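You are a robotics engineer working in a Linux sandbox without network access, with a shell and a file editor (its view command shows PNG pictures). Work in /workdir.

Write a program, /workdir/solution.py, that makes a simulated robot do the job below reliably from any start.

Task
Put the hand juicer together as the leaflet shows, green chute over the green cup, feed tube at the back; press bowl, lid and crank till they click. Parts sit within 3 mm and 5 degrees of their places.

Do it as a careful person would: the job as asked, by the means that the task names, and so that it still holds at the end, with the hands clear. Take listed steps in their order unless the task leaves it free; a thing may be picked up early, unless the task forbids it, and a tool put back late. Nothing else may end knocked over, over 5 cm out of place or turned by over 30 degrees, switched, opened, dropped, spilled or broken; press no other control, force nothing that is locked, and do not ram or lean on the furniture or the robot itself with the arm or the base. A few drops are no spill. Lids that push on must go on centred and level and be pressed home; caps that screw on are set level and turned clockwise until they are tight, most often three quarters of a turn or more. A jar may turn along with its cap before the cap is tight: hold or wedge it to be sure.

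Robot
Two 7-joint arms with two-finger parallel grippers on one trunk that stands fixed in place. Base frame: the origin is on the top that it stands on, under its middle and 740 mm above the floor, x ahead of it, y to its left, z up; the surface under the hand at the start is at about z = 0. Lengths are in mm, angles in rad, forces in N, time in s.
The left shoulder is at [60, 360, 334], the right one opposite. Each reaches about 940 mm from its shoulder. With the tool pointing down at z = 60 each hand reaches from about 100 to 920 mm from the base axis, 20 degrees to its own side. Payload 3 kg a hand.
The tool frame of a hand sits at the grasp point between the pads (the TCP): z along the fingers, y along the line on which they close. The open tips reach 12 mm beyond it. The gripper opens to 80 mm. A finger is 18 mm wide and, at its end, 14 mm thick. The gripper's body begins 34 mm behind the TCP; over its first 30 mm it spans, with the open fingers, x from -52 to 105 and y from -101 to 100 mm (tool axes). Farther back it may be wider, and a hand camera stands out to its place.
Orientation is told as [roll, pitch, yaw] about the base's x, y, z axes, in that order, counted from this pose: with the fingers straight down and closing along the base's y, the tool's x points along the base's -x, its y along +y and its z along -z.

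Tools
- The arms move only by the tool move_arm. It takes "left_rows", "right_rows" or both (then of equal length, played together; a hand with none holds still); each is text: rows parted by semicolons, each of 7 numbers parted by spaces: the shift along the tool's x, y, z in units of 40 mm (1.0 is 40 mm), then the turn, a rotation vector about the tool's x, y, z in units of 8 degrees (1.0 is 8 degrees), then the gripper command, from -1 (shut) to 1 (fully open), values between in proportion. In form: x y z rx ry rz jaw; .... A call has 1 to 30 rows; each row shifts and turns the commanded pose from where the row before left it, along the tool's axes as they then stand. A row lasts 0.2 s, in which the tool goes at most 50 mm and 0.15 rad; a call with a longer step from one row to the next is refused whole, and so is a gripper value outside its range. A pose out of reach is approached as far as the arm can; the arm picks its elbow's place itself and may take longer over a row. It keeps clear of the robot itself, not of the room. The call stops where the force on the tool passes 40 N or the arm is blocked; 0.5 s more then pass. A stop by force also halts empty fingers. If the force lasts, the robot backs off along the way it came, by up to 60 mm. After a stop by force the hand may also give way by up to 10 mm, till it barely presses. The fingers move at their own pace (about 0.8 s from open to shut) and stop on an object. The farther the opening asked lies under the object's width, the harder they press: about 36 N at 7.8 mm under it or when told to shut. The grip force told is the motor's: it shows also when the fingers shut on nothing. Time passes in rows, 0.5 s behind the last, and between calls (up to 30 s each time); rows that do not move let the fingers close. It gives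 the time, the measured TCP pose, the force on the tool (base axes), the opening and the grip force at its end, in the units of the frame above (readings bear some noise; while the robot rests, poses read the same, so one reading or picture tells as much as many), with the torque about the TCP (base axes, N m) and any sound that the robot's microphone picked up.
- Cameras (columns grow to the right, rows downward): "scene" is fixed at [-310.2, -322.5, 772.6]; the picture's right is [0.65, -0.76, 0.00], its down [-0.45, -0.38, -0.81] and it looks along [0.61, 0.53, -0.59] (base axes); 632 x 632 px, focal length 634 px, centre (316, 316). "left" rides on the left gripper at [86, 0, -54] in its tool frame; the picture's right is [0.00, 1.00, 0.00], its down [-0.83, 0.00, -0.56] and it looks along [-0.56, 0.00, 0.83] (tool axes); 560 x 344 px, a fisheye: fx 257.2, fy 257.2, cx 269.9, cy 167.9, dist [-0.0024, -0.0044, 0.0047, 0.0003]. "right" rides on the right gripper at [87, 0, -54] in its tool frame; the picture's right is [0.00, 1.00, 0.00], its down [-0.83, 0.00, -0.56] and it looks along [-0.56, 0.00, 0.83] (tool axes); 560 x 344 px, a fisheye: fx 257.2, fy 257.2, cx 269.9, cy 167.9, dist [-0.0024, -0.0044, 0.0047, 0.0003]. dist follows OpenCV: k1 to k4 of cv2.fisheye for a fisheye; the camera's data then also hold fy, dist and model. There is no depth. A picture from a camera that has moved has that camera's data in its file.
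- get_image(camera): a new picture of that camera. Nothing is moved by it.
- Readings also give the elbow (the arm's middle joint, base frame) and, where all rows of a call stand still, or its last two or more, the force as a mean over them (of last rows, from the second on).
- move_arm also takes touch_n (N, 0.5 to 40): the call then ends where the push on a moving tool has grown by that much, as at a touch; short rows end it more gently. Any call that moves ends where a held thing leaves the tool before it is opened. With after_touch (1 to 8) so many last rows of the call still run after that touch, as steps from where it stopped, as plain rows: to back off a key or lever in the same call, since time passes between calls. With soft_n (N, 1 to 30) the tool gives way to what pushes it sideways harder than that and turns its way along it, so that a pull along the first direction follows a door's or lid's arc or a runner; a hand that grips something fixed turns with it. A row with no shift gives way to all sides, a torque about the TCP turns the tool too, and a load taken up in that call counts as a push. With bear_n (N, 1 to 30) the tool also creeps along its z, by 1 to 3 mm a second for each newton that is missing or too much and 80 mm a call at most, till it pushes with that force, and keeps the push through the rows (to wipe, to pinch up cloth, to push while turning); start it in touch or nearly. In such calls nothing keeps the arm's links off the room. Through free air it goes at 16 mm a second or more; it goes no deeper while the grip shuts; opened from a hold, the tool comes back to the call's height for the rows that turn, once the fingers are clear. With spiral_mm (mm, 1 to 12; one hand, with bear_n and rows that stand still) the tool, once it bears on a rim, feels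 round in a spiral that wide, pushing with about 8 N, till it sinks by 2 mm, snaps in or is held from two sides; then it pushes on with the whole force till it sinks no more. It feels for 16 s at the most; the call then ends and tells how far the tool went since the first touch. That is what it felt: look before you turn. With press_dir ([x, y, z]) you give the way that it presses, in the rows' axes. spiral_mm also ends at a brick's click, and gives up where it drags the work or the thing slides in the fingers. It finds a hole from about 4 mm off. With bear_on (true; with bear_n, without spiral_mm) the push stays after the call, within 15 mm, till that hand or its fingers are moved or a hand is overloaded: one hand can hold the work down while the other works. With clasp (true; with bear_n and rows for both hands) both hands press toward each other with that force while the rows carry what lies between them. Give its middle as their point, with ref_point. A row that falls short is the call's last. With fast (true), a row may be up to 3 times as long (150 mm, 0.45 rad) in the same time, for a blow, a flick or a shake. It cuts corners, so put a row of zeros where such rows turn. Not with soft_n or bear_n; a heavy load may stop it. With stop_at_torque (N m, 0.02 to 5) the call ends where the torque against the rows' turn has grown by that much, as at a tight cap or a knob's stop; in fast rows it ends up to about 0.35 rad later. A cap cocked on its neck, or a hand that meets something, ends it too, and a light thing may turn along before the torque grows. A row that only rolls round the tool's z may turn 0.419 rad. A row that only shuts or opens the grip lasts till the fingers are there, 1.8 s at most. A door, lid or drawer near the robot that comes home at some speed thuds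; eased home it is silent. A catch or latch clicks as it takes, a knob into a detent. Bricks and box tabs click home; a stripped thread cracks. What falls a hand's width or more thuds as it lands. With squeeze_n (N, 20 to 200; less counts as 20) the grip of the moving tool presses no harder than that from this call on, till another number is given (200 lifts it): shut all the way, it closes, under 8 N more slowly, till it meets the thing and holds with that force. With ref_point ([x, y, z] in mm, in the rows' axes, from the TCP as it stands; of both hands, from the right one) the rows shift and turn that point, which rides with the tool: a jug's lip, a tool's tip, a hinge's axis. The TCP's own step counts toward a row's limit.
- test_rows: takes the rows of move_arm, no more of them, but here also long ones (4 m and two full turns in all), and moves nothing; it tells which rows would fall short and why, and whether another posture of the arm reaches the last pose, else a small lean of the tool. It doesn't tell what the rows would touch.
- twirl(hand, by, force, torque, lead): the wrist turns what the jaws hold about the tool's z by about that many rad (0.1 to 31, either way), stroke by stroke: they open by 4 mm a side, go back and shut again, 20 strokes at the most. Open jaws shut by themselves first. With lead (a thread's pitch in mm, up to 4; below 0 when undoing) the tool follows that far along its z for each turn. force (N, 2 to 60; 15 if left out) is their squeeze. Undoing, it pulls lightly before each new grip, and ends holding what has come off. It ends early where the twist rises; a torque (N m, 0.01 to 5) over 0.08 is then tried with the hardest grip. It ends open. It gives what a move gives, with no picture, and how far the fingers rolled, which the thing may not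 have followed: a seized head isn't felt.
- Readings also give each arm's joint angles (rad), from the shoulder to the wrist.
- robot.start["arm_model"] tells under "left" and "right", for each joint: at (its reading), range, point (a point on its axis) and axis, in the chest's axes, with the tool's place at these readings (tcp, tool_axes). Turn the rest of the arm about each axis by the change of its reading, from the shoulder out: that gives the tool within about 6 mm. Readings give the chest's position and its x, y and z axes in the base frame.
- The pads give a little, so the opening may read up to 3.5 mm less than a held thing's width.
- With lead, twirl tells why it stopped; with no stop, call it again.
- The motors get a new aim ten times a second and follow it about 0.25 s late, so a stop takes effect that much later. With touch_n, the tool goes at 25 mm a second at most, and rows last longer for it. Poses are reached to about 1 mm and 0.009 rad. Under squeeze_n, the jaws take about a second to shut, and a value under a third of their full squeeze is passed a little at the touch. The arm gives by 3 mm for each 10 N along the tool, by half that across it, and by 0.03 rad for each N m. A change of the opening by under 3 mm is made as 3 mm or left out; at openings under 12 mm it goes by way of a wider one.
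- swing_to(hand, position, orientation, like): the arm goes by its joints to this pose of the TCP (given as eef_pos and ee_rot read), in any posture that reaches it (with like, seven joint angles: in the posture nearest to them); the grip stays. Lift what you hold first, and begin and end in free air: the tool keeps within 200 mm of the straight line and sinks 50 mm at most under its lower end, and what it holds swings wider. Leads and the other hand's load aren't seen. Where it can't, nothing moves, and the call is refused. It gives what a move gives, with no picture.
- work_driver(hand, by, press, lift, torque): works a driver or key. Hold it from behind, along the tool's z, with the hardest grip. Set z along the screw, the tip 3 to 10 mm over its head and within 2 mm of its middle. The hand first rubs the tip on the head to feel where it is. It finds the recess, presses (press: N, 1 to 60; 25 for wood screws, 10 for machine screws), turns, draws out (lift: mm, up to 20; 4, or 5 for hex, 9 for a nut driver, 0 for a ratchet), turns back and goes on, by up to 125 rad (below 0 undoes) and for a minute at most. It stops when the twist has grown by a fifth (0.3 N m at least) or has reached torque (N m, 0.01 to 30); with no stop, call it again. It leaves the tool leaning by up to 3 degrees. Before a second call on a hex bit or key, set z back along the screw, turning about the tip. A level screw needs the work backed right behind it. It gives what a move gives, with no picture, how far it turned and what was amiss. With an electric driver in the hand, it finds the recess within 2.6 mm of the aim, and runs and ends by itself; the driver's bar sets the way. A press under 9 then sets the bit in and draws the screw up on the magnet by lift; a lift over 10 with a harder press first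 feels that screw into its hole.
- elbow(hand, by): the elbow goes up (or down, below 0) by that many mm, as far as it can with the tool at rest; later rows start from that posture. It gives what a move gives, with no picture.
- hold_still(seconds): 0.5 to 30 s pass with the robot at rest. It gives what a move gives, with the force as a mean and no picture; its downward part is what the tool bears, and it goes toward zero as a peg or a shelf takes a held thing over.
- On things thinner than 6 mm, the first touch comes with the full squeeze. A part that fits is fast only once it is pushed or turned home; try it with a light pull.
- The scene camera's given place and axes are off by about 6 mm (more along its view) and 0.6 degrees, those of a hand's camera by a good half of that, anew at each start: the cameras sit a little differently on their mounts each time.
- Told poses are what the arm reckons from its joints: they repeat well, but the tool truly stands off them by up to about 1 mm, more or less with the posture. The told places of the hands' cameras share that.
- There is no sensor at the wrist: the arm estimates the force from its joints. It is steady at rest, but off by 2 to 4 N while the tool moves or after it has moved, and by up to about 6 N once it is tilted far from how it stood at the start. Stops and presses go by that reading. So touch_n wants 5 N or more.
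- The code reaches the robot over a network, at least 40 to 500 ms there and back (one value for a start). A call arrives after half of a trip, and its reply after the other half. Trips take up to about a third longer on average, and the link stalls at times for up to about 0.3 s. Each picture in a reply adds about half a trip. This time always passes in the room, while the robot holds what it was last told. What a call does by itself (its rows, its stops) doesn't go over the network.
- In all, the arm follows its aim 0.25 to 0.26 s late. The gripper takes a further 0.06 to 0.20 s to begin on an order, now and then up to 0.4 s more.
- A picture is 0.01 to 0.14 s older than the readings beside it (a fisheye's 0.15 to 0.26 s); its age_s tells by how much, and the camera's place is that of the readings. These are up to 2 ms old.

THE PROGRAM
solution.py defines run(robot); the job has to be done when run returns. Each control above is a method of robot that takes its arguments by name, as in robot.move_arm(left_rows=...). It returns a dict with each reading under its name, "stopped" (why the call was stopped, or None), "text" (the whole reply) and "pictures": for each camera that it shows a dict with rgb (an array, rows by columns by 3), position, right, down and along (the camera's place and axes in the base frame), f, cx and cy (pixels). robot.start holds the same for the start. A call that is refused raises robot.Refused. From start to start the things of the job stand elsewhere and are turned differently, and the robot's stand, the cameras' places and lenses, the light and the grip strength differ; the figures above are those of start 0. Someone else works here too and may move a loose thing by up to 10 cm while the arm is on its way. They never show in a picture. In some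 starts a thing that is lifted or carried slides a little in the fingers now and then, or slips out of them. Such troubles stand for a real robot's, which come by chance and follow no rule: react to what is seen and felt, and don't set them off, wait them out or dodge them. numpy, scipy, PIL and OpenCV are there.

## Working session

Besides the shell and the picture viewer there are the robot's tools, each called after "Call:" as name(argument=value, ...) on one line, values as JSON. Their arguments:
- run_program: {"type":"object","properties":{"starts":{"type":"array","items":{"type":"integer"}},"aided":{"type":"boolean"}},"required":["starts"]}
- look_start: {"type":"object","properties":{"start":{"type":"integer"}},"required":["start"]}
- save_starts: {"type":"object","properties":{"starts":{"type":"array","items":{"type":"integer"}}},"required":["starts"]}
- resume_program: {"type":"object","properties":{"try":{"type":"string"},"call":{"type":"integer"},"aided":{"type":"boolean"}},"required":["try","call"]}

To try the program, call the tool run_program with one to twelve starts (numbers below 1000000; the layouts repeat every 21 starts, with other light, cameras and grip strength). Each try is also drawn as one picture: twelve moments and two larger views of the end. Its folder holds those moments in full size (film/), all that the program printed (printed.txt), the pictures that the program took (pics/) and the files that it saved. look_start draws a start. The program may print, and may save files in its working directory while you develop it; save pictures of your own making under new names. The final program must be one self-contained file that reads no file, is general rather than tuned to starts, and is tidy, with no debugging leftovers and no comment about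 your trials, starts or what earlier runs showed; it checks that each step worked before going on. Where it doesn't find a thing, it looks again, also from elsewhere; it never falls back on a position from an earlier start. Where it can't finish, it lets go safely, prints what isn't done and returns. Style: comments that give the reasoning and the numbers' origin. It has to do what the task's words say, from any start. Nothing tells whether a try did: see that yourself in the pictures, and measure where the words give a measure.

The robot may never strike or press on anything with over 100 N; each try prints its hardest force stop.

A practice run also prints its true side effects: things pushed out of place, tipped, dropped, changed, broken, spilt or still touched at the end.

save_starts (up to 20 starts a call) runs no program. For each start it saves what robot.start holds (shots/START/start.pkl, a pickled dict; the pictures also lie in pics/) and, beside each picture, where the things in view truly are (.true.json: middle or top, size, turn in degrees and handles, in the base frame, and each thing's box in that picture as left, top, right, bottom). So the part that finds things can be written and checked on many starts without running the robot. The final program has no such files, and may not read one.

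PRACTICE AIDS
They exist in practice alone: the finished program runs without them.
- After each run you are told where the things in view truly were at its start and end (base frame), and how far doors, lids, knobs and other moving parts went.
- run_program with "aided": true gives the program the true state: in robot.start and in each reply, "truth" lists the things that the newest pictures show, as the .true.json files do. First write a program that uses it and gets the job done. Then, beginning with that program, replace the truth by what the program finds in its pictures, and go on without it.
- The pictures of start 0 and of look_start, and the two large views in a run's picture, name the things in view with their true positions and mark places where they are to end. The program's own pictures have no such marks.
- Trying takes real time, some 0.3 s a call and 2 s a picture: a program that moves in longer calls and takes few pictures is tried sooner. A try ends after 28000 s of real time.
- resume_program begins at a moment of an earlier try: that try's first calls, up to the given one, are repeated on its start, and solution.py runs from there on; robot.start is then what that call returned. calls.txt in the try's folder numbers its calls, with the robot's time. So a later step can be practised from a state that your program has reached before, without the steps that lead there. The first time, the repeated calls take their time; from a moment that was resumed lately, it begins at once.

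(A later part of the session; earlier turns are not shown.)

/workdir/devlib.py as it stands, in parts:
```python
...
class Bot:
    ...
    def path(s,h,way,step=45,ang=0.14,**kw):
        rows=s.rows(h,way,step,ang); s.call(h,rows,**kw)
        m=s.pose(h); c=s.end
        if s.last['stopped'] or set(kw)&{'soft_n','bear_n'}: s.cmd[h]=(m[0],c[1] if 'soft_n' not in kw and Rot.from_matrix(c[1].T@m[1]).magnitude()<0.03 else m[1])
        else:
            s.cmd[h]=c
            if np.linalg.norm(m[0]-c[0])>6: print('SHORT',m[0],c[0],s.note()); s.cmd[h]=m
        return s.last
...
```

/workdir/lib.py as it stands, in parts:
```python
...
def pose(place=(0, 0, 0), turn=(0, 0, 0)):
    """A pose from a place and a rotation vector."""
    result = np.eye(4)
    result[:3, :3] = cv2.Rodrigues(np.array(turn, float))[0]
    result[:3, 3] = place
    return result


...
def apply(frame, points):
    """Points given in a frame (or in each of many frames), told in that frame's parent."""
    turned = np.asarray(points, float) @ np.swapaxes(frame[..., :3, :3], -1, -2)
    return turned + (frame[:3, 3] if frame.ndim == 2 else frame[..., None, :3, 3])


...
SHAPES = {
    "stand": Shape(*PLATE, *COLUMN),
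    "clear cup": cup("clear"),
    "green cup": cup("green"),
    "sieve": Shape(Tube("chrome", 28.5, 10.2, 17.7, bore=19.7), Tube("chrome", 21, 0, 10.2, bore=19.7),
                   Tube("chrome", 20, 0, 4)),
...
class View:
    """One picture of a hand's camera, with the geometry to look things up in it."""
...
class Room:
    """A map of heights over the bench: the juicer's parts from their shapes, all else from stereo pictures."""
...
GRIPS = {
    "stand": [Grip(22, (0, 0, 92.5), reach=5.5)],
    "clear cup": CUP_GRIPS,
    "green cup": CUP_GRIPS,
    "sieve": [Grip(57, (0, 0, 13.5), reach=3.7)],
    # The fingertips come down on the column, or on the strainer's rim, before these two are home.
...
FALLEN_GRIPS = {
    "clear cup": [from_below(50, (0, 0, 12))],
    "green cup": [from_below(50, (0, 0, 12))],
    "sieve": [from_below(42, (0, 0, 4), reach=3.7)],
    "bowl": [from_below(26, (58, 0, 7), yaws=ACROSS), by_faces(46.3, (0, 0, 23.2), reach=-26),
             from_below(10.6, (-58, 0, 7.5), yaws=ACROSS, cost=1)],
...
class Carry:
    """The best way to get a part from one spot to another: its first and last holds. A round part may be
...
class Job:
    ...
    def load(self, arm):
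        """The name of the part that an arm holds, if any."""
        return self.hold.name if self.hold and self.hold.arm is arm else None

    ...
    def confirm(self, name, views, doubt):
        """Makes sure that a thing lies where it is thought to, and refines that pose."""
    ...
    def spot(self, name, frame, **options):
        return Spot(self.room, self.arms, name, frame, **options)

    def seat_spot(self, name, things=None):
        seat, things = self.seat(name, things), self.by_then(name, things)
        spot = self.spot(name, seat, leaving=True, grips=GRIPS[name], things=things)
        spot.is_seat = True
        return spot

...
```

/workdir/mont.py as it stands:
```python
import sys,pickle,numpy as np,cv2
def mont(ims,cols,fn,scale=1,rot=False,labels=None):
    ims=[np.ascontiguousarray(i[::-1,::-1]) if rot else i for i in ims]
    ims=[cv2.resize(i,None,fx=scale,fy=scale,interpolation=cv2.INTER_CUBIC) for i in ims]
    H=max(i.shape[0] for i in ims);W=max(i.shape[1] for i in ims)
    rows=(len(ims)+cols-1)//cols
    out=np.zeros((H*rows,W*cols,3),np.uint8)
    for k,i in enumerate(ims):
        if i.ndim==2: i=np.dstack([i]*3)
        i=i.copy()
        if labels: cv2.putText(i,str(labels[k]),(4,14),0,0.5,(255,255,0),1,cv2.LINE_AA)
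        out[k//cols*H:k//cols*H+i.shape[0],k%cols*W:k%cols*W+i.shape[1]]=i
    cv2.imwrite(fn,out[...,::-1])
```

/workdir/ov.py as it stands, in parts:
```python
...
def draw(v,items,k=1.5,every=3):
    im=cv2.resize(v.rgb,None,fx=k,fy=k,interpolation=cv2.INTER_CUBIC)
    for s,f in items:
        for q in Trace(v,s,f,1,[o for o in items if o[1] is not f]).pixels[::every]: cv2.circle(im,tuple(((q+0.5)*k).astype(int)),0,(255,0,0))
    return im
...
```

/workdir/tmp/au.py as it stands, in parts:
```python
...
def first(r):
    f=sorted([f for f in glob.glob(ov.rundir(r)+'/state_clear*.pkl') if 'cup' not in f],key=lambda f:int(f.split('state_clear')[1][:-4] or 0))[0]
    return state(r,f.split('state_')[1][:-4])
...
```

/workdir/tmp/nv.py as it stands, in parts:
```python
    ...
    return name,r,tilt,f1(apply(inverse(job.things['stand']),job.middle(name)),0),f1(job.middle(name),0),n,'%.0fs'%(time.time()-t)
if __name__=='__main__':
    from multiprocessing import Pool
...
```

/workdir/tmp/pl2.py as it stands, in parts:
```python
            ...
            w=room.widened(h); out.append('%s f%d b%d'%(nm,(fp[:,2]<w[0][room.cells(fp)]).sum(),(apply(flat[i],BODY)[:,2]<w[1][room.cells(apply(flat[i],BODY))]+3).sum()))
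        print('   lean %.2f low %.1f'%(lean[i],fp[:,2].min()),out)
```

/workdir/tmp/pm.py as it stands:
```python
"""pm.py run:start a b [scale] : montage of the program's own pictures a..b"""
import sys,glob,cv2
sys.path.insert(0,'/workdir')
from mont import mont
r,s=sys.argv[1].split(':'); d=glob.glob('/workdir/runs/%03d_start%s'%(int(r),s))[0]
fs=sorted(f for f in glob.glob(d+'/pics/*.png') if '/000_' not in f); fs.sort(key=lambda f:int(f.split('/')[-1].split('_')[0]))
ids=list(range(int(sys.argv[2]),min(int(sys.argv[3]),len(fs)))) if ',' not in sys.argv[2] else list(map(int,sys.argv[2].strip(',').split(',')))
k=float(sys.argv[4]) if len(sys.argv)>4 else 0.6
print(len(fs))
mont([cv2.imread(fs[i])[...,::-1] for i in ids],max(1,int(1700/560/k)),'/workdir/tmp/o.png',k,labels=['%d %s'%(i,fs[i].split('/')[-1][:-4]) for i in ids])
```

Call:
run_program(starts=[210,213,214,215], aided=true)

```text
start 210: the program ran to its end; ended at 720 s after 583 calls; force stops 0; side effects: none; picture: runs/042_start210/film.png
truly, at the start (base frame, mm): juicer stand middle [348.0, 175.0, 58.0], turned -90.0 degrees; clear juice cup middle [305.0, -2.0, 26.0], turned -87.0 degrees; green pulp cup middle [560.0, -84.0, 26.0], turned -16.0 degrees; pip sieve middle [117.0, 126.0, 9.0], turned 28.0 degrees; orange sealing ring middle [478.0, 215.0, 20.0], turned -90.0 degrees; green wiper cage middle [215.0, 345.0, 26.0], turned 159.0 degrees; steel strainer middle [148.0, 245.0, 31.0], turned 5.0 degrees; brown auger middle [205.0, 27.0, 48.0], turned 101.0 degrees; white thrust washer middle [478.0, 140.0, 20.0], turned -90.0 degrees; green pusher middle [361.0, -93.0, 16.0], turned -68.0 degrees; juicing bowl middle [523.0, 485.0, 23.0], turned -97.0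 degrees; juicer lid middle [375.0, 440.0, 26.0], turned -115.0 degrees; crank middle [431.0, 99.0, 14.0], turned -70.0 degrees; leaflet middle [642.0, 175.0, 133.0], turned -90.0 degrees; black cartridge middle [441.0, 610.0, 44.0], turned -90.0 degrees; swan-neck spout middle [426.0, 688.0, 79.0], turned -90.0 degrees
truly, at the end (base frame, mm): juicer stand middle [348.0, 175.0, 58.0], turned -90.0 degrees; clear juice cup middle [347.0, 261.0, 38.0], turned 32.0 degrees; green pulp cup middle [347.0, 88.0, 38.0], turned -32.0 degrees; pip sieve middle [347.0, 261.0, 63.0], turned 73.0 degrees; green wiper cage middle [348.0, 175.0, 116.0], turned -135.0 degrees; steel strainer middle [348.0, 174.0, 121.0], turned 96.0 degrees; brown auger middle [348.0, 175.0, 146.0], turned 131.0 degrees; green pusher middle [375.0, 175.0, 176.0], turned -173.0 degrees; juicing bowl middle [348.0, 173.0, 109.0], turned -90.0 degrees; juicer lid middle [348.0, 175.0, 152.0], turned -91.0 degrees; crank middle [348.0, 134.0, 204.0], turned -90.0 degrees; leaflet middle [642.0, -450.0, 133.0], turned -90.0 degrees; swivel spout middle [473.0, -489.0, 45.0], turned 180.0 degrees

start 213: the program ran to its end; ended at 666 s after 523 calls; force stops 0; side effects: none; picture: runs/042_start213/film.png
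truly, at the start (base frame, mm): juicer stand middle [324.0, 86.0, 58.0], turned -81.0 degrees; clear juice cup middle [380.0, -123.0, 26.0], turned -4.0 degrees; green pulp cup middle [359.0, -201.0, 26.0], turned -88.0 degrees; pip sieve middle [159.0, 45.0, 9.0], turned -36.0 degrees; orange sealing ring middle [462.0, 101.0, 20.0], turned -86.0 degrees; green wiper cage middle [220.0, 339.0, 26.0], turned -97.0 degrees; steel strainer middle [96.0, 144.0, 31.0], turned 154.0 degrees; brown auger middle [258.0, -155.0, 48.0], turned 111.0 degrees; white thrust washer middle [467.0, 26.0, 20.0], turned -86.0 degrees; green pusher middle [547.0, -213.0, 16.0], turned -55.0 degrees; juicing bowl middle [479.0, 325.0, 23.0], turned 87.0 degrees; juicer lid middle [366.0, 330.0, 26.0], turned -87.0 degrees; crank middle [103.0, -88.0, 9.0], turned -125.0 degrees; leaflet middle [649.0, 108.0, 133.0], turned -90.0 degrees; large white ring middle [458.0, -278.0, 20.0], turned -90.0 degrees; small white ring middle [393.0, -278.0, 20.0], turned -90.0 degrees
truly, at the end (base frame, mm): juicer stand middle [324.0, 86.0, 58.0], turned -81.0 degrees; clear juice cup middle [313.0, 170.0, 38.0], turned 32.0 degrees; green pulp cup middle [337.0, 1.0, 38.0], turned 175.0 degrees; pip sieve middle [312.0, 170.0, 63.0], turned -140.0 degrees; green wiper cage middle [324.0, 85.0, 116.0], turned 9.0 degrees; steel strainer middle [324.0, 85.0, 121.0], turned -137.0 degrees; brown auger middle [324.0, 85.0, 146.0], turned 134.0 degrees; green pusher middle [352.0, 90.0, 176.0], turned 73.0 degrees; juicing bowl middle [324.0, 84.0, 109.0], turned -81.0 degrees; juicer lid middle [324.0, 86.0, 152.0], turned -81.0 degrees; crank middle [331.0, 45.0, 204.0], turned -81.0 degrees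; leaflet middle [642.0, -550.0, 133.0], turned -90.0 degrees; large white ring middle [458.0, -342.0, 20.0], turned -90.0 degrees; small white ring middle [393.0, -342.0, 20.0], turned -90.0 degrees

start 214: the program ran to its end; ended at 1203 s after 788 calls; force stops 0; side effects: none; picture: runs/042_start214/film.png
truly, at the start (base frame, mm): juicer stand middle [340.0, 56.0, 58.0], turned -97.0 degrees; clear juice cup middle [343.0, -124.0, 26.0], turned 0.0 degrees; green pulp cup middle [371.0, -199.0, 26.0], turned -95.0 degrees; pip sieve middle [228.0, -190.0, 9.0], turned -96.0 degrees; orange sealing ring middle [480.0, 144.0, 20.0], turned -90.0 degrees; green wiper cage middle [194.0, 59.0, 26.0], turned -39.0 degrees; steel strainer middle [209.0, 285.0, 31.0], turned 164.0 degrees; brown auger middle [24.0, -139.0, 48.0], turned 123.0 degrees; white thrust washer middle [480.0, 69.0, 20.0], turned -90.0 degrees; green pusher middle [589.0, -262.0, 16.0], turned -155.0 degrees; juicing bowl middle [461.0, 291.0, 23.0], turned -83.0 degrees; juicer lid middle [327.0, 305.0, 26.0], turned 47.0 degrees; crank middle [200.0, -86.0, 9.0], turned -161.0 degrees; leaflet middle [634.0, 156.0, 133.0], turned -90.0 degrees; blue draining board middle [480.0, 29.0, 14.0], turned -90.0 degrees; large white ring middle [458.0, -278.0, 20.0], turned -90.0 degrees
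truly, at the end (base frame, mm): juicer stand middle [340.0, 56.0, 58.0], turned -97.0 degrees; clear juice cup middle [351.0, 142.0, 38.0], turned 113.0 degrees; green pulp cup middle [330.0, -29.0, 38.0], turned -87.0 degrees; pip sieve middle [351.0, 141.0, 63.0], turned -88.0 degrees; orange sealing ring middle [340.0, 56.0, 84.0], turned -28.0 degrees; green wiper cage middle [341.0, 56.0, 116.0], turned -77.0 degrees; steel strainer middle [341.0, 57.0, 121.0], turned -99.0 degrees; brown auger middle [340.0, 56.0, 146.0], turned 77.0 degrees; green pusher middle [367.0, 54.0, 176.0], turned 63.0 degrees; juicing bowl middle [340.0, 54.0, 109.0], turned -97.0 degrees; juicer lid middle [340.0, 56.0, 152.0], turned -97.0 degrees; crank middle [335.0, 15.0, 204.0], turned -98.0 degrees; leaflet middle [642.0, -550.0, 133.0], turned -90.0 degrees; large white ring middle [458.0, -342.0, 20.0], turned -90.0 degrees; small white ring middle [393.0, -342.0, 20.0], turned -90.0 degrees
Trying again, as the ring doesn't seem to sit in its place.
Trying again, as the ring lies otherwise than it seemed.
Trying again, as the left arm didn't get to [342.  54. 237.].
Trying again, as the auger doesn't seem to sit in its place.
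Trying again, as the washer doesn't seem to sit in its place.

start 215: the program ran to its end; ended at 596 s after 496 calls; force stops 1, the hardest at 40 N; side effects: none; picture: runs/042_start215/film.png
truly, at the start (base frame, mm): juicer stand middle [351.0, 78.0, 58.0], turned -89.0 degrees; clear juice cup middle [361.0, -99.0, 26.0], turned -80.0 degrees; green pulp cup middle [452.0, -195.0, 26.0], turned -135.0 degrees; pip sieve middle [168.0, 39.0, 9.0], turned -98.0 degrees; orange sealing ring middle [491.0, 167.0, 20.0], turned -97.0 degrees; green wiper cage middle [199.0, 304.0, 26.0], turned 136.0 degrees; steel strainer middle [225.0, 150.0, 31.0], turned 167.0 degrees; brown auger middle [253.0, 54.0, 48.0], turned 156.0 degrees; white thrust washer middle [483.0, 92.0, 20.0], turned -97.0 degrees; green pusher middle [176.0, -52.0, 16.0], turned -105.0 degrees; juicing bowl middle [509.0, 394.0, 23.0], turned 80.0 degrees; juicer lid middle [348.0, 327.0, 26.0], turned -68.0 degrees; crank middle [470.0, -18.0, 39.0], turned -97.0 degrees; leaflet middle [647.0, 57.0, 133.0], turned -89.0 degrees; large white ring middle [458.0, -278.0, 20.0], turned -90.0 degrees; blue draining board middle [478.0, 53.0, 14.0], turned -97.0 degrees
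truly, at the end (base frame, mm): juicer stand middle [351.0, 78.0, 58.0], turned -89.0 degrees; clear juice cup middle [351.0, 163.0, 38.0], turned -50.0 degrees; green pulp cup middle [353.0, -8.0, 38.0], turned -104.0 degrees; pip sieve middle [350.0, 163.0, 63.0], turned 127.0 degrees; orange sealing ring middle [351.0, 78.0, 84.0], turned -50.0 degrees; green wiper cage middle [350.0, 77.0, 116.0], turned 31.0 degrees; steel strainer middle [351.0, 77.0, 121.0], turned 168.0 degrees; brown auger middle [351.0, 77.0, 146.0], turned 67.0 degrees; white thrust washer middle [351.0, 77.0, 150.0], turned -6.0 degrees; green pusher middle [378.0, 78.0, 176.0], turned -148.0 degrees; juicing bowl middle [351.0, 76.0, 109.0], turned -89.0 degrees; juicer lid middle [351.0, 78.0, 152.0], turned -89.0 degrees; crank middle [350.0, 36.0, 204.0], turned -91.0 degrees; leaflet middle [642.0, -550.0, 133.0], turned -90.0 degrees; large white ring middle [458.0, -342.0, 20.0], turned -90.0 degrees; small white ring middle [393.0, -342.0, 20.0], turned -90.0 degrees
Trying again, as the washer doesn't seem to sit in its place.
```

```bash
cd /workdir && python3 sm.py 42; awk '/== ring/,/== inspect/' runs/042_start214/log.txt | grep -v "fit_near" | cut -c1-170
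```

```text
042_start210: | clear#82 [crank to 513 339 2]L4relay 0.4/0.3 | clear c#139 R 0.0/0.0 | green c#166 R 0.3/0.3 | sieve#193 R 0.3/0.3 | ring#222 R 0.0/0.0 SLID[42](0.51>0.70 #1) | inspect#249 | bowl#269 L 0.0/0.0 snap | cage#316 R 0.6/0.6 {REFUSED #322 swing_to 225 309 146 } SLID[56](0.56>0.71 #1) | straine#345 t t t R 0.6/0.6 | auger#384 R 0.0/0.0 SLID[65](0.51>0.60 #1) | washer#411 R 0.3/0.3 | lid#434 L 0.3/0.3 snap | pusher#486 R 0.0/0.0 | crank#513 R1 0.3/0.0 MISS[1.9, 0.0, -0.5, 0.0] snap | inspect#553 {end t720 real 1394 swings 115}
042_start213: <#31 79.9   swung> | clear#82 | clear c#82 R 0.0/0.0 SLID[20](0.21>0.42 #1) hand[21]0.46 | green c#108 R 0.3/0.3 | sieve#134 R 0.3/0.3 | ring#164 R 0.0/0.0 SLID[35](0.59>0.71 #1) | inspect#187 | bowl#207 R 0.0/0.0 snap | cage#245 t t R 0.6/0.6 SLID[48](0.35>0.73 #1) | straine#277 R 0.5/0.6 mcran0.19(v50) | auger#307 R 0.6/0.6 | washer#330 R 0.0/0.0 | lid#357 R 0.0/0.0 snap | pusher#395 R 0.0/0.0 | crank#423 L5relay 0.5/0.0 SLID[78](0.50>0.60 #1) SLID[79](0.26>0.58 #1) R 0.3/0.3 snap | inspect#499 {end t666 real 1265 swings 97}
042_start214: <#32 80.0   swung> | clear#83 | clear c#83 R 0.0/0.0 MISS[-1.7, 0.3, 0.1] | green c#110 R 0.3/0.3 | sieve#137 R 0.6/0.6 | ring#164 R 0.0/0.0 sits[36]0.30 !!NOT SITTING !!the ring doesn't seem to sit in its place | ring#188 R 0.0/0.0 m0.21(v37) {refind ring [37] True 341 57 91 tilt 0.4 err 0.4 0.2 -0.8 m0.42/0.57 2s} !!the ring lies otherwise than it seemed | ring#195 R 0.4/0.0 | inspect#230 | bowl#250 R 0.0/0.0 snap | cage#286 R 0.0/0.0 | straine#309 R 0.3/0.3 | auger#342 t*10 L 0.6/0.6 m0.35(v63) m0.34(v64) <#385 10.6   ['left hand out of reach,']> {REFUSED #386 swing_to 133 -111 210 } <#387 10.6   ['left hand out of reach,']> !!the left arm didn't get to [342.  54. 237.] t*8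 {no plan} {no plan} t*32 {no plan} t*38 {no plan} t*6 {refind auger [65, 66] True 26 -138 1 tilt 0.0 err 2.0 0.6 -0.2 m0.34/0.54 11s} | inspect#505 | auger#531 t*4 L 0.8/0.8 !!NOT SITTING !!the auger doesn't seem to sit in its place | auger#576 | washer#587 L1 0.3/0.3 !!NOT SITTING !!the washer doesn't seem to sit in its place | washer#612 | lid#623 R 0.0/0.0 {REFUSED #633 swing_to 309 324 139 } snap | pusher#668 R 0.0/0.0 | crank#696 L2relay 0.1/0.1 snap | inspect#762 {end t1203 real 2029 swings 156}
042_start215: | clear#82 | clear c#82 R 0.0/0.0 msiev0.19(v18) | green c#108 R 0.0/0.0 | sieve#133 R 0.3/0.3 <#137 72.9   swung> <#138 72.9   swung> <#139 72.9   swung> | ring#165 R 0.0/0.0 SLID[35](0.53>0.65 #1) | inspect#191 | bowl#211 L 0.0/0.0 snap | cage#259 R 0.0/0.0 <#273 3.5   ['right hand out of reach,']> | straine#287 R 0.0/0.0 | auger#313 R 0.3/0.3 | washer#336 R 0.3/0.3 !!NOT SITTING !!the washer doesn't seem to sit in its place | washer#360 | lid#370 R 0.0/0.0 snap | pusher#407 R 0.3/0.3 | crank#433 R1 0.1/0.0 {unpeg tilt -0.077 blue 0.125} MISS[0.9, -0.3, -0.5, -2.0] snap | inspect#471 {end t596 real 1149 swings 77}
== ring call 164 t259 real 483
  plan ring right grip 0 cost 1.8 lean 0.00 0.01 to 340 56 81
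    sight confirm ring [33] merit 0.49 score 0.82 at 480.6 143.5 17.6 step -1.6 -0.1 0.9 err 0.6 -0.5 -0.5
      #172 t271 r {'touch_n': 6.0} pos 481.1 143.9 67.2 F 0.9 -0.1 2.2 w 63.3   []
    sight confirm ring [33, 34] merit 0.46 score 0.79 at 480.3 143.4 18.0 step -0.3 -0.0 0.4 err 0.3 -0.6 -0.1
      #175 t276 r {'touch_n': 6.0} pos 480.5 143.2 27.8 F -0.9 0.9 0.9 w 63.3   []
      #176 t278 r {'squeeze_n': 20} pos 480.6 143.3 27.9 F -0.9 1.0 1.0 w 46.7   []
    fit in_hand [35] score 0.69 shown 0.84 step 0.3 0.3 0.6 / -0.1 -0.1 -0.0
    fit in_hand [35] score 0.76 shown 0.84 step 0.1 0.2 0.8 / -1.5 0.1 -0.0
    held err -0.8 0.1 0.6 stand err 1.0 -0.4 -0.7 y-0.2
      #183 t290 r {'touch_n': 14} pos 340.3 57.2 114.7 F 0.9 -1.2 1.0 w 46.7   []
      #184 t293 r {'touch_n': 14} pos 339.9 56.9 101.1 F 0.8 -1.9 1.8 w 46.7 stopped in row 11 (right hand): TOUCH  []
    fit sits [36] score 0.30 shown 0.78 step 1.0 0.0 2.1 / -0.4 0.5 0.0
  !! NOT SITTING
    TRUE miss -1.0 -0.1 10.1  stand err 0.3 0.5 -0.5 y-0.3
  !! the ring doesn't seem to sit in its place
== ring call 188 t298 real 561
  plan ring right grip 0 cost 1.7 lean 0.01 0.00 to 340 56 82
    sight confirm ring [37] merit 0.21 score 0.34 at 341.2 54.4 90.4 step 1.3 -2.2 -1.4 err 1.2 -2.6 -1.7
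  refind ring [37] True 341 57 91 tilt 0.4 err 0.4 0.2 -0.8 m0.42/0.57 2s
    sight confirm ring [37] merit 0.42 score 0.57 at 340.7 56.1 92.4 step -0.1 -0.5 1.0 err 0.3 -0.3 0.2
  !! the ring lies otherwise than it seemed
== ring call 195 t306 real 577
  plan ring right grip 0 cost 2.2 lean 0.39 0.00 to 340 56 82
    sight confirm ring [38, 39] merit 0.46 score 0.62 at 340.5 56.2 92.2 step -0.2 0.2 -0.3 err 0.1 -0.1 -0.1
      #207 t325 r {'touch_n': 6.0} pos 338.7 59.6 141.7 F -0.1 -2.3 -1.4 w 62.7   []
    sight confirm ring [38, 39, 40] merit 0.39 score 0.59 at 340.2 56.2 91.9 step -0.3 -0.1 -0.3 err -0.2 -0.2 -0.4
      #210 t330 r {'touch_n': 6.0} pos 337.8 59.4 101.2 F 1.3 -1.9 -0.9 w 62.7   []
      #211 t332 r {'squeeze_n': 20} pos 338.0 59.6 101.5 F 1.0 -1.3 -0.8 w 46.9   []
    fit in_hand [41] score 0.75 shown 0.85 step -0.2 0.2 0.4 / 0.0 -0.6 -0.0
    fit in_hand [41] score 0.75 shown 0.85 step -0.2 0.2 0.4 / 0.1 -0.7 -0.0
    held err -0.4 0.2 -0.1 stand err 0.3 0.5 -0.5 y-0.3
    fit in_hand [42] score 0.73 shown 0.85 step -0.0 -0.0 -0.0 / 0.0 -0.1 0.0
    fit in_hand [42] score 0.73 shown 0.85 step 0.2 0.0 -0.2 / 0.2 -0.4 -0.0
    held err -0.5 -0.5 0.6 stand err 0.7 0.5 -0.3 y-0.3
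      #220 t344 r {'touch_n': 14} pos 340.9 57.5 105.8 F 1.0 -0.4 3.2 w 46.9 stopped in row 8 (right hand): TOUCH  []
    fit in_hand [43] score 0.73 shown 0.84 step 0.8 0.0 -0.3 / 0.0 1.7 -0.0
    fit in_hand [43] score 0.76 shown 0.84 step 0.1 0.0 0.1 / 0.3 2.6 -0.0
    held err -0.4 0.5 0.0 stand err 0.3 0.4 -0.0 y-0.3
      #225 t351 r {'touch_n': 14} pos 340.5 55.9 99.8 F -0.9 0.6 0.1 w 46.9   []
      #226 t353 r {'touch_n': 14} pos 340.4 55.8 96.0 F 0.0 -0.9 0.2 w 46.9   []
    fit sits [44] score 0.86 shown 0.78 step 1.1 0.5 0.7 / 0.1 0.0 -0.0
    TRUE miss 0.0 -0.0 0.1  stand err 0.6 0.5 -0.6 y-0.4
== inspect call 230 t357 real 678
```

```bash
cd /workdir && python3 tmp/pm.py 41:213 72 102 0.5; awk '/== crank/,/== inspect/' runs/042_start213/log.txt | grep -v "fit_near" | cut -c1-170 | head -20; for s in 214 215; do awk '/== washer/,/== lid/' runs/042_start$s/log.txt | grep "sits\|TRUE\|fit_near"| cut -c1-170; done
```

```text
114
== crank call 423 t530 real 1022
  plan crank left grip 5relay cost 4.6 lean 0.53 0.00 to 325 85 175
    sight confirm crank [75, 76] merit 0.49 score 0.59 at 151.4 -74.6 7.9 step 0.0 -0.2 0.5 err -0.7 -0.4 0.7
      #442 t559 l {'touch_n': 6.0} pos 152.8 -74.6 57.5 F -0.5 -1.6 0.6 w 30.8   []
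    sight confirm crank [75, 76, 77] merit 0.53 score 0.65 at 151.6 -73.6 13.7 step 0.3 0.5 2.2 err -0.3 0.1 3.0
      #445 t563 l {'touch_n': 6.0} pos 152.1 -73.5 17.9 F -0.6 -0.8 0.7 w 30.8   []
      #446 t564 l {'touch_n': 6.0} pos 151.9 -74.1 15.9 F -0.7 -0.9 3.6 w 30.8 stopped in row 2 (left hand): TOUCH  []
      #447 t566 l {'squeeze_n': 200} pos 151.9 -74.1 15.9 F -0.9 -1.6 2.7 w 14.3   []
    fit in_hand [78] score 0.50 shown 0.93 step -0.3 -0.1 -0.3 / 0.0 -1.8 0.2
    fit in_hand [78] score 0.60 shown 0.93 step -0.2 -0.1 -0.6 / -0.0 -5.2 2.0
    fit in_hand [78] score 0.55 shown 0.93 step -5.8 0.2 1.5 / 0.1 -3.8 -1.2
    fit in_hand [78] score 0.59 shown 0.91 step -2.0 0.2 -3.0 / -0.0 -1.3 1.2
    fit in_hand [78] score 0.55 shown 0.93 step -5.4 0.2 1.6 / 0.0 -17.9 -1.4
    fit in_hand [78] score 0.57 shown 0.90 step -2.1 0.2 -2.8 / 0.0 14.2 0.7
    held err 0.5 2.6 0.6 stand err 1.6 -1.3 -0.6 y-0.5
      #466 t593 r {'touch_n': 6.0} pos 374.0 111.4 467.6 F 2.5 3.1 3.1 w 37.8   []
      #467 t595 r {'squeeze_n': 200} pos 374.5 111.1 466.9 F 1.6 2.6 3.9 w 21.1   []
    fit in_hand [79] score 0.26 shown 0.84 step 0.9 -0.1 -0.4 / -0.0 -0.7 0.8
    fit in_hand [79] score 0.58 shown 0.84 step -1.4 0.0 1.1 / -0.0 -12.8 -2.1
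    fit in_hand [79] score 0.45 shown 0.89 step -1.7 0.3 7.1 / 0.0 -11.3 -1.7
    fit fit_near [79] score 0.60 shown 0.86 step 0.7 0.2 0.0 / 0.0 -0.0 0.3
    fit fit_near [80] score 0.61 shown 0.97 step -0.1 -0.1 0.1 / 0.0 -0.0 -0.1
    fit sits [80] score 0.77 shown 0.81 step -0.2 -0.9 3.2 / 0.3 -0.5 -0.0
    TRUE miss 0.0 -0.0 -0.1  stand err 1.1 1.1 0.1 y0.0
    fit fit_near [81, 82] score 0.60 shown 1.00 step -0.4 -0.2 -1.0 / 0.1 -0.1 -0.2
    fit sits [81, 82] score 0.71 shown 0.87 step 0.7 -0.2 0.6 / -0.5 -0.5 0.0
    TRUE miss 0.0 -0.0 -0.1  stand err 1.0 1.6 -1.0 y-0.1
    fit fit_near [63] score 0.64 shown 0.93 step -0.0 0.0 0.1 / 0.1 0.0 0.1
    fit fit_near [64] score 0.61 shown 0.98 step 0.3 0.4 -0.2 / 0.2 -0.1 -0.2
    fit sits [64] score 0.76 shown 0.80 step 1.4 0.0 3.5 / 0.2 0.6 0.0
    TRUE miss 1.0 -0.0 -0.2  stand err 1.5 -0.7 -0.2 y-0.4
    fit fit_near [65, 66] score 0.59 shown 1.00 step 0.3 0.1 0.0 / 0.3 -0.1 -0.0
    fit sits [65, 66] score 0.73 shown 0.83 step 0.6 0.5 2.4 / -0.0 0.4 0.0
    TRUE miss 1.0 -0.0 -0.2  stand err 1.6 -1.0 0.0 y-0.4
```

View /workdir/tmp/o.png

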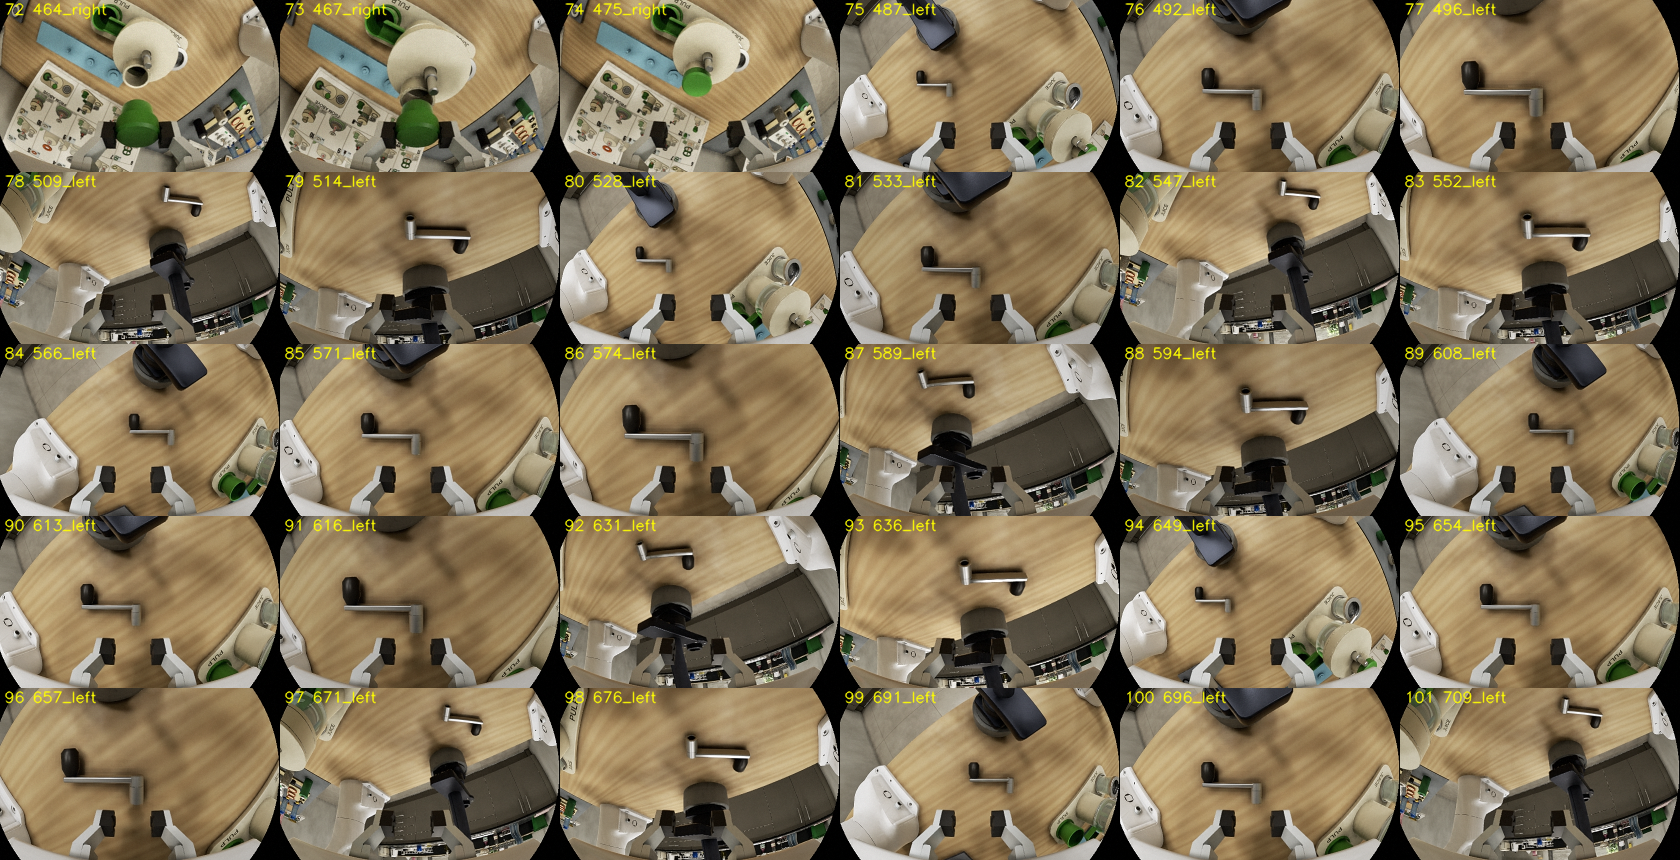

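```bash
cd /workdir && cat > tmp/osc.py <<'E'
import sys,pickle,glob,json
sys.path.insert(0,'/workdir')
import __main__, devjob
from lib import *
f1=devjob.f1
job,n,truth=pickle.load(open('/workdir/runs/042_start213/state_crank.pkl','rb')); job.room.places=Room([]).places
d='/workdir/runs/041_start213/pics/'
def V(tag):
    p=json.load(open(d+tag+'_left.json')); 
    p['rgb']=np.ascontiguousarray(cv2.imread(d+tag+'_left.png')[...,::-1])
    return View(p,job.arms[0].mount,30.8)
if __name__=='__main__':
    print(list(json.load(open(d+'487_left.json')).keys()))
    sh=SHAPES['crank']
    def show(tag):
        f=job.things['crank']; sp=job.spot('crank',f); c=Carry(sp,job.seat_spot('crank'),job.arms[0]); g=GRIPS['crank']+FALLEN_GRIPS['crank']
        print(tag,'hub',f1(f[:3,3]),'mid',f1(apply(f,sh.middle)),'x',f1(f[:3,0],2),'z',f1(f[:3,2],2),'low %.1f'%apply(f,sh.points)[:,2].min(),'plan',c.first.arm.side,g.index(c.first.grip),c.first.pick,'%.2f'%c.first.cost,'prev cost',[round(float(sp.costs[h.arm,h.grip][h.pick]),2) for h in last]); last[:]=[c.first]
    last=[]; show('start'); print(truth['crank']['centre'])
    for grp in (['487','492','496'],['509','514'],['528','533'],['547','552'],['566','571','574'],['589','594'],['608','613','616']):
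        vs=[V(t) for t in grp]
        for k in range(2,len(vs)+1):
            job.confirm('crank',vs[:k],3 if k==2 else 1.5); show(grp[k-1])
E
python3 tmp/osc.py
```

```text
['position', 'right', 'down', 'along', 'f', 'cx', 'cy', 'fy', 'dist', 'model', 'age_s']
start hub 149.7 -72.0 7.3 mid 100.9 -86.6 9.3 x -0.57 -0.82 0.05 z -0.82 0.57 0.00 low -0.0 plan left 5 (np.int64(4), np.int64(0)) 2.58 prev cost []
[103.0, -88.0, 9.0]Traceback (most recent call last):
  File "/workdir/tmp/osc.py", line 22, in <module>
    job.confirm('crank',vs[:k],3 if k==2 else 1.5); show(grp[k-1])
    ~~~~~~~~~~~^^^^^^^^^^^^^^^^^^^^^^^^^^^^^^^^^^^
  File "/workdir/lib.py", line 1867, in confirm
    fit = sighting(self.unclaimed(name, views), name, self.things[name], doubt, self.others(name), tumbled)
  File "/workdir/devjob.py", line 59, in sight
    if len(views)<4 and who not in('find','<listcomp>') and (who!='mind_neighbours' or f.merit<0.2): log('    sight',sys._getframe(1).f_code.co_name,name,[v.id for v in views],'merit %.2f score %.2f'%(f.merit,f.score),'at',f1(f.frame[:3,3]),'step',f1(f.step[:3]),err(SPY[0],name,f.frame))
                                                                                                                                                           ^^^^
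AttributeError: 'View' object has no attribute 'id'
```

```bash
cd /workdir && sed -i 's/^f1=devjob.f1/f1=devjob.f1; import lib; lib.sighting=devjob._sight; Fit.__init__=devjob._Fit/' tmp/osc.py && python3 tmp/osc.py | sed 's/np.int64//g'
```

```text
['position', 'right', 'down', 'along', 'f', 'cx', 'cy', 'fy', 'dist', 'model', 'age_s']
start hub 149.7 -72.0 7.3 mid 100.9 -86.6 9.3 x -0.57 -0.82 0.05 z -0.82 0.57 0.00 low -0.0 plan left 5 ((4), (0)) 2.58 prev cost []
[103.0, -88.0, 9.0]
492 hub 151.2 -73.7 13.2 mid 102.3 -87.9 11.6 x -0.59 -0.81 0.04 z -0.81 0.58 -0.10 low -0.3 plan left 4 ((12), (1)) 2.39 prev cost [2.57]
496 hub 151.4 -73.1 18.3 mid 102.7 -87.6 13.9 x -0.58 -0.81 0.03 z -0.80 0.57 -0.18 low 0.0 plan left 4 ((12), (1)) 2.36 prev cost [2.36]
514 hub 149.0 -70.6 8.2 mid 100.1 -84.9 10.0 x -0.58 -0.81 0.05 z -0.81 0.58 -0.00 low 0.7 plan left 4 ((4), (0)) 2.54 prev cost [inf]
533 hub 151.4 -74.4 12.1 mid 102.3 -88.3 11.1 x -0.59 -0.80 0.07 z -0.81 0.58 -0.12 low -0.2 plan left 4 ((12), (1)) 2.29 prev cost [inf]
552 hub 149.2 -70.3 8.3 mid 100.3 -84.7 10.2 x -0.58 -0.81 0.05 z -0.81 0.58 -0.00 low 0.9 plan left 5 ((4), (0)) 2.62 prev cost [inf]
571 hub 151.2 -74.1 9.2 mid 102.3 -88.4 9.0 x -0.58 -0.81 0.06 z -0.81 0.58 -0.08 low -1.6 plan left 4 ((12), (1)) 2.30 prev cost [2.55]
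574 hub 151.8 -73.9 11.8 mid 102.9 -88.1 10.4 x -0.59 -0.80 0.09 z -0.81 0.57 -0.16 low -1.0 plan left 4 ((12), (1)) 2.30 prev cost [2.3]
594 hub 150.8 -71.2 9.7 mid 101.8 -85.3 11.5 x -0.58 -0.81 0.05 z -0.81 0.59 -0.00 low 2.1 plan left 5 ((4), (0)) 2.67 prev cost [inf]
613 hub 151.6 -74.4 9.3 mid 102.6 -88.5 9.5 x -0.59 -0.81 0.06 z -0.81 0.58 -0.07 low -1.0 plan left 4 ((12), (1)) 2.43 prev cost [2.56]
616 hub 152.1 -74.2 10.8 mid 103.1 -88.3 10.1 x -0.59 -0.80 0.11 z -0.81 0.57 -0.16 low -1.2 plan left 4 ((12), (1)) 2.21 prev cost [2.21]
```

```bash
cd /workdir && cat >> tmp/osc.py <<'E'
    job.things['crank']=F0=pickle.load(open('/workdir/runs/042_start213/state_crank.pkl','rb'))[0].things['crank']
    for grp in (['487','492','496'],['509','514'],['528','533'],['547','552'],['566','571','574'],['589','594'],['608','613','616']):
        vs=[V(t) for t in grp]
        for k in range(2,len(vs)+1):
            ax=pose(apply(F0,sh.middle))
            a=Fit(vs[:k],sh,F0,[3,3,2.5,.06,.06,.05],ax); b=Fit(vs[:k],sh,F0,[3,3,.7,.004,.004,.05],ax)
            print(grp[k-1],'free %.2f'%a.score,f1(a.frame[:3,3]),'flat %.2f'%b.score,f1(b.frame[:3,3]))
    import ov; from mont import mont
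    mont([ov.draw(V(t),[(sh,Fit([V(t)],sh,F0,[3,3,.7,.004,.004,.05],ax).frame)],3,2)[150:650,300:1200] for t in ('496','514')],2,'/workdir/tmp/o.png')
E
python3 tmp/osc.py | tail -10
```

```text
492 free 0.70 151.2 -73.7 13.2 flat 0.60 151.3 -74.3 7.9
496 free 0.59 150.9 -72.9 12.7 flat 0.57 151.5 -73.6 8.8
514 free 0.68 149.5 -71.1 9.3 flat 0.68 149.0 -70.5 8.0
533 free 0.66 151.4 -74.5 11.6 flat 0.61 151.3 -75.1 7.4
552 free 0.68 149.5 -70.6 9.2 flat 0.67 149.2 -70.2 8.2
571 free 0.69 151.3 -74.2 8.9 flat 0.60 151.3 -74.3 7.1
574 free 0.56 151.0 -73.2 10.4 flat 0.55 151.3 -73.8 7.6
594 free 0.67 151.7 -72.8 12.0 flat 0.64 150.8 -71.2 9.5
613 free 0.68 151.7 -74.4 9.0 flat 0.62 151.7 -74.4 7.1
616 free 0.66 152.0 -74.2 10.8 flat 0.56 152.1 -74.1 7.5
```

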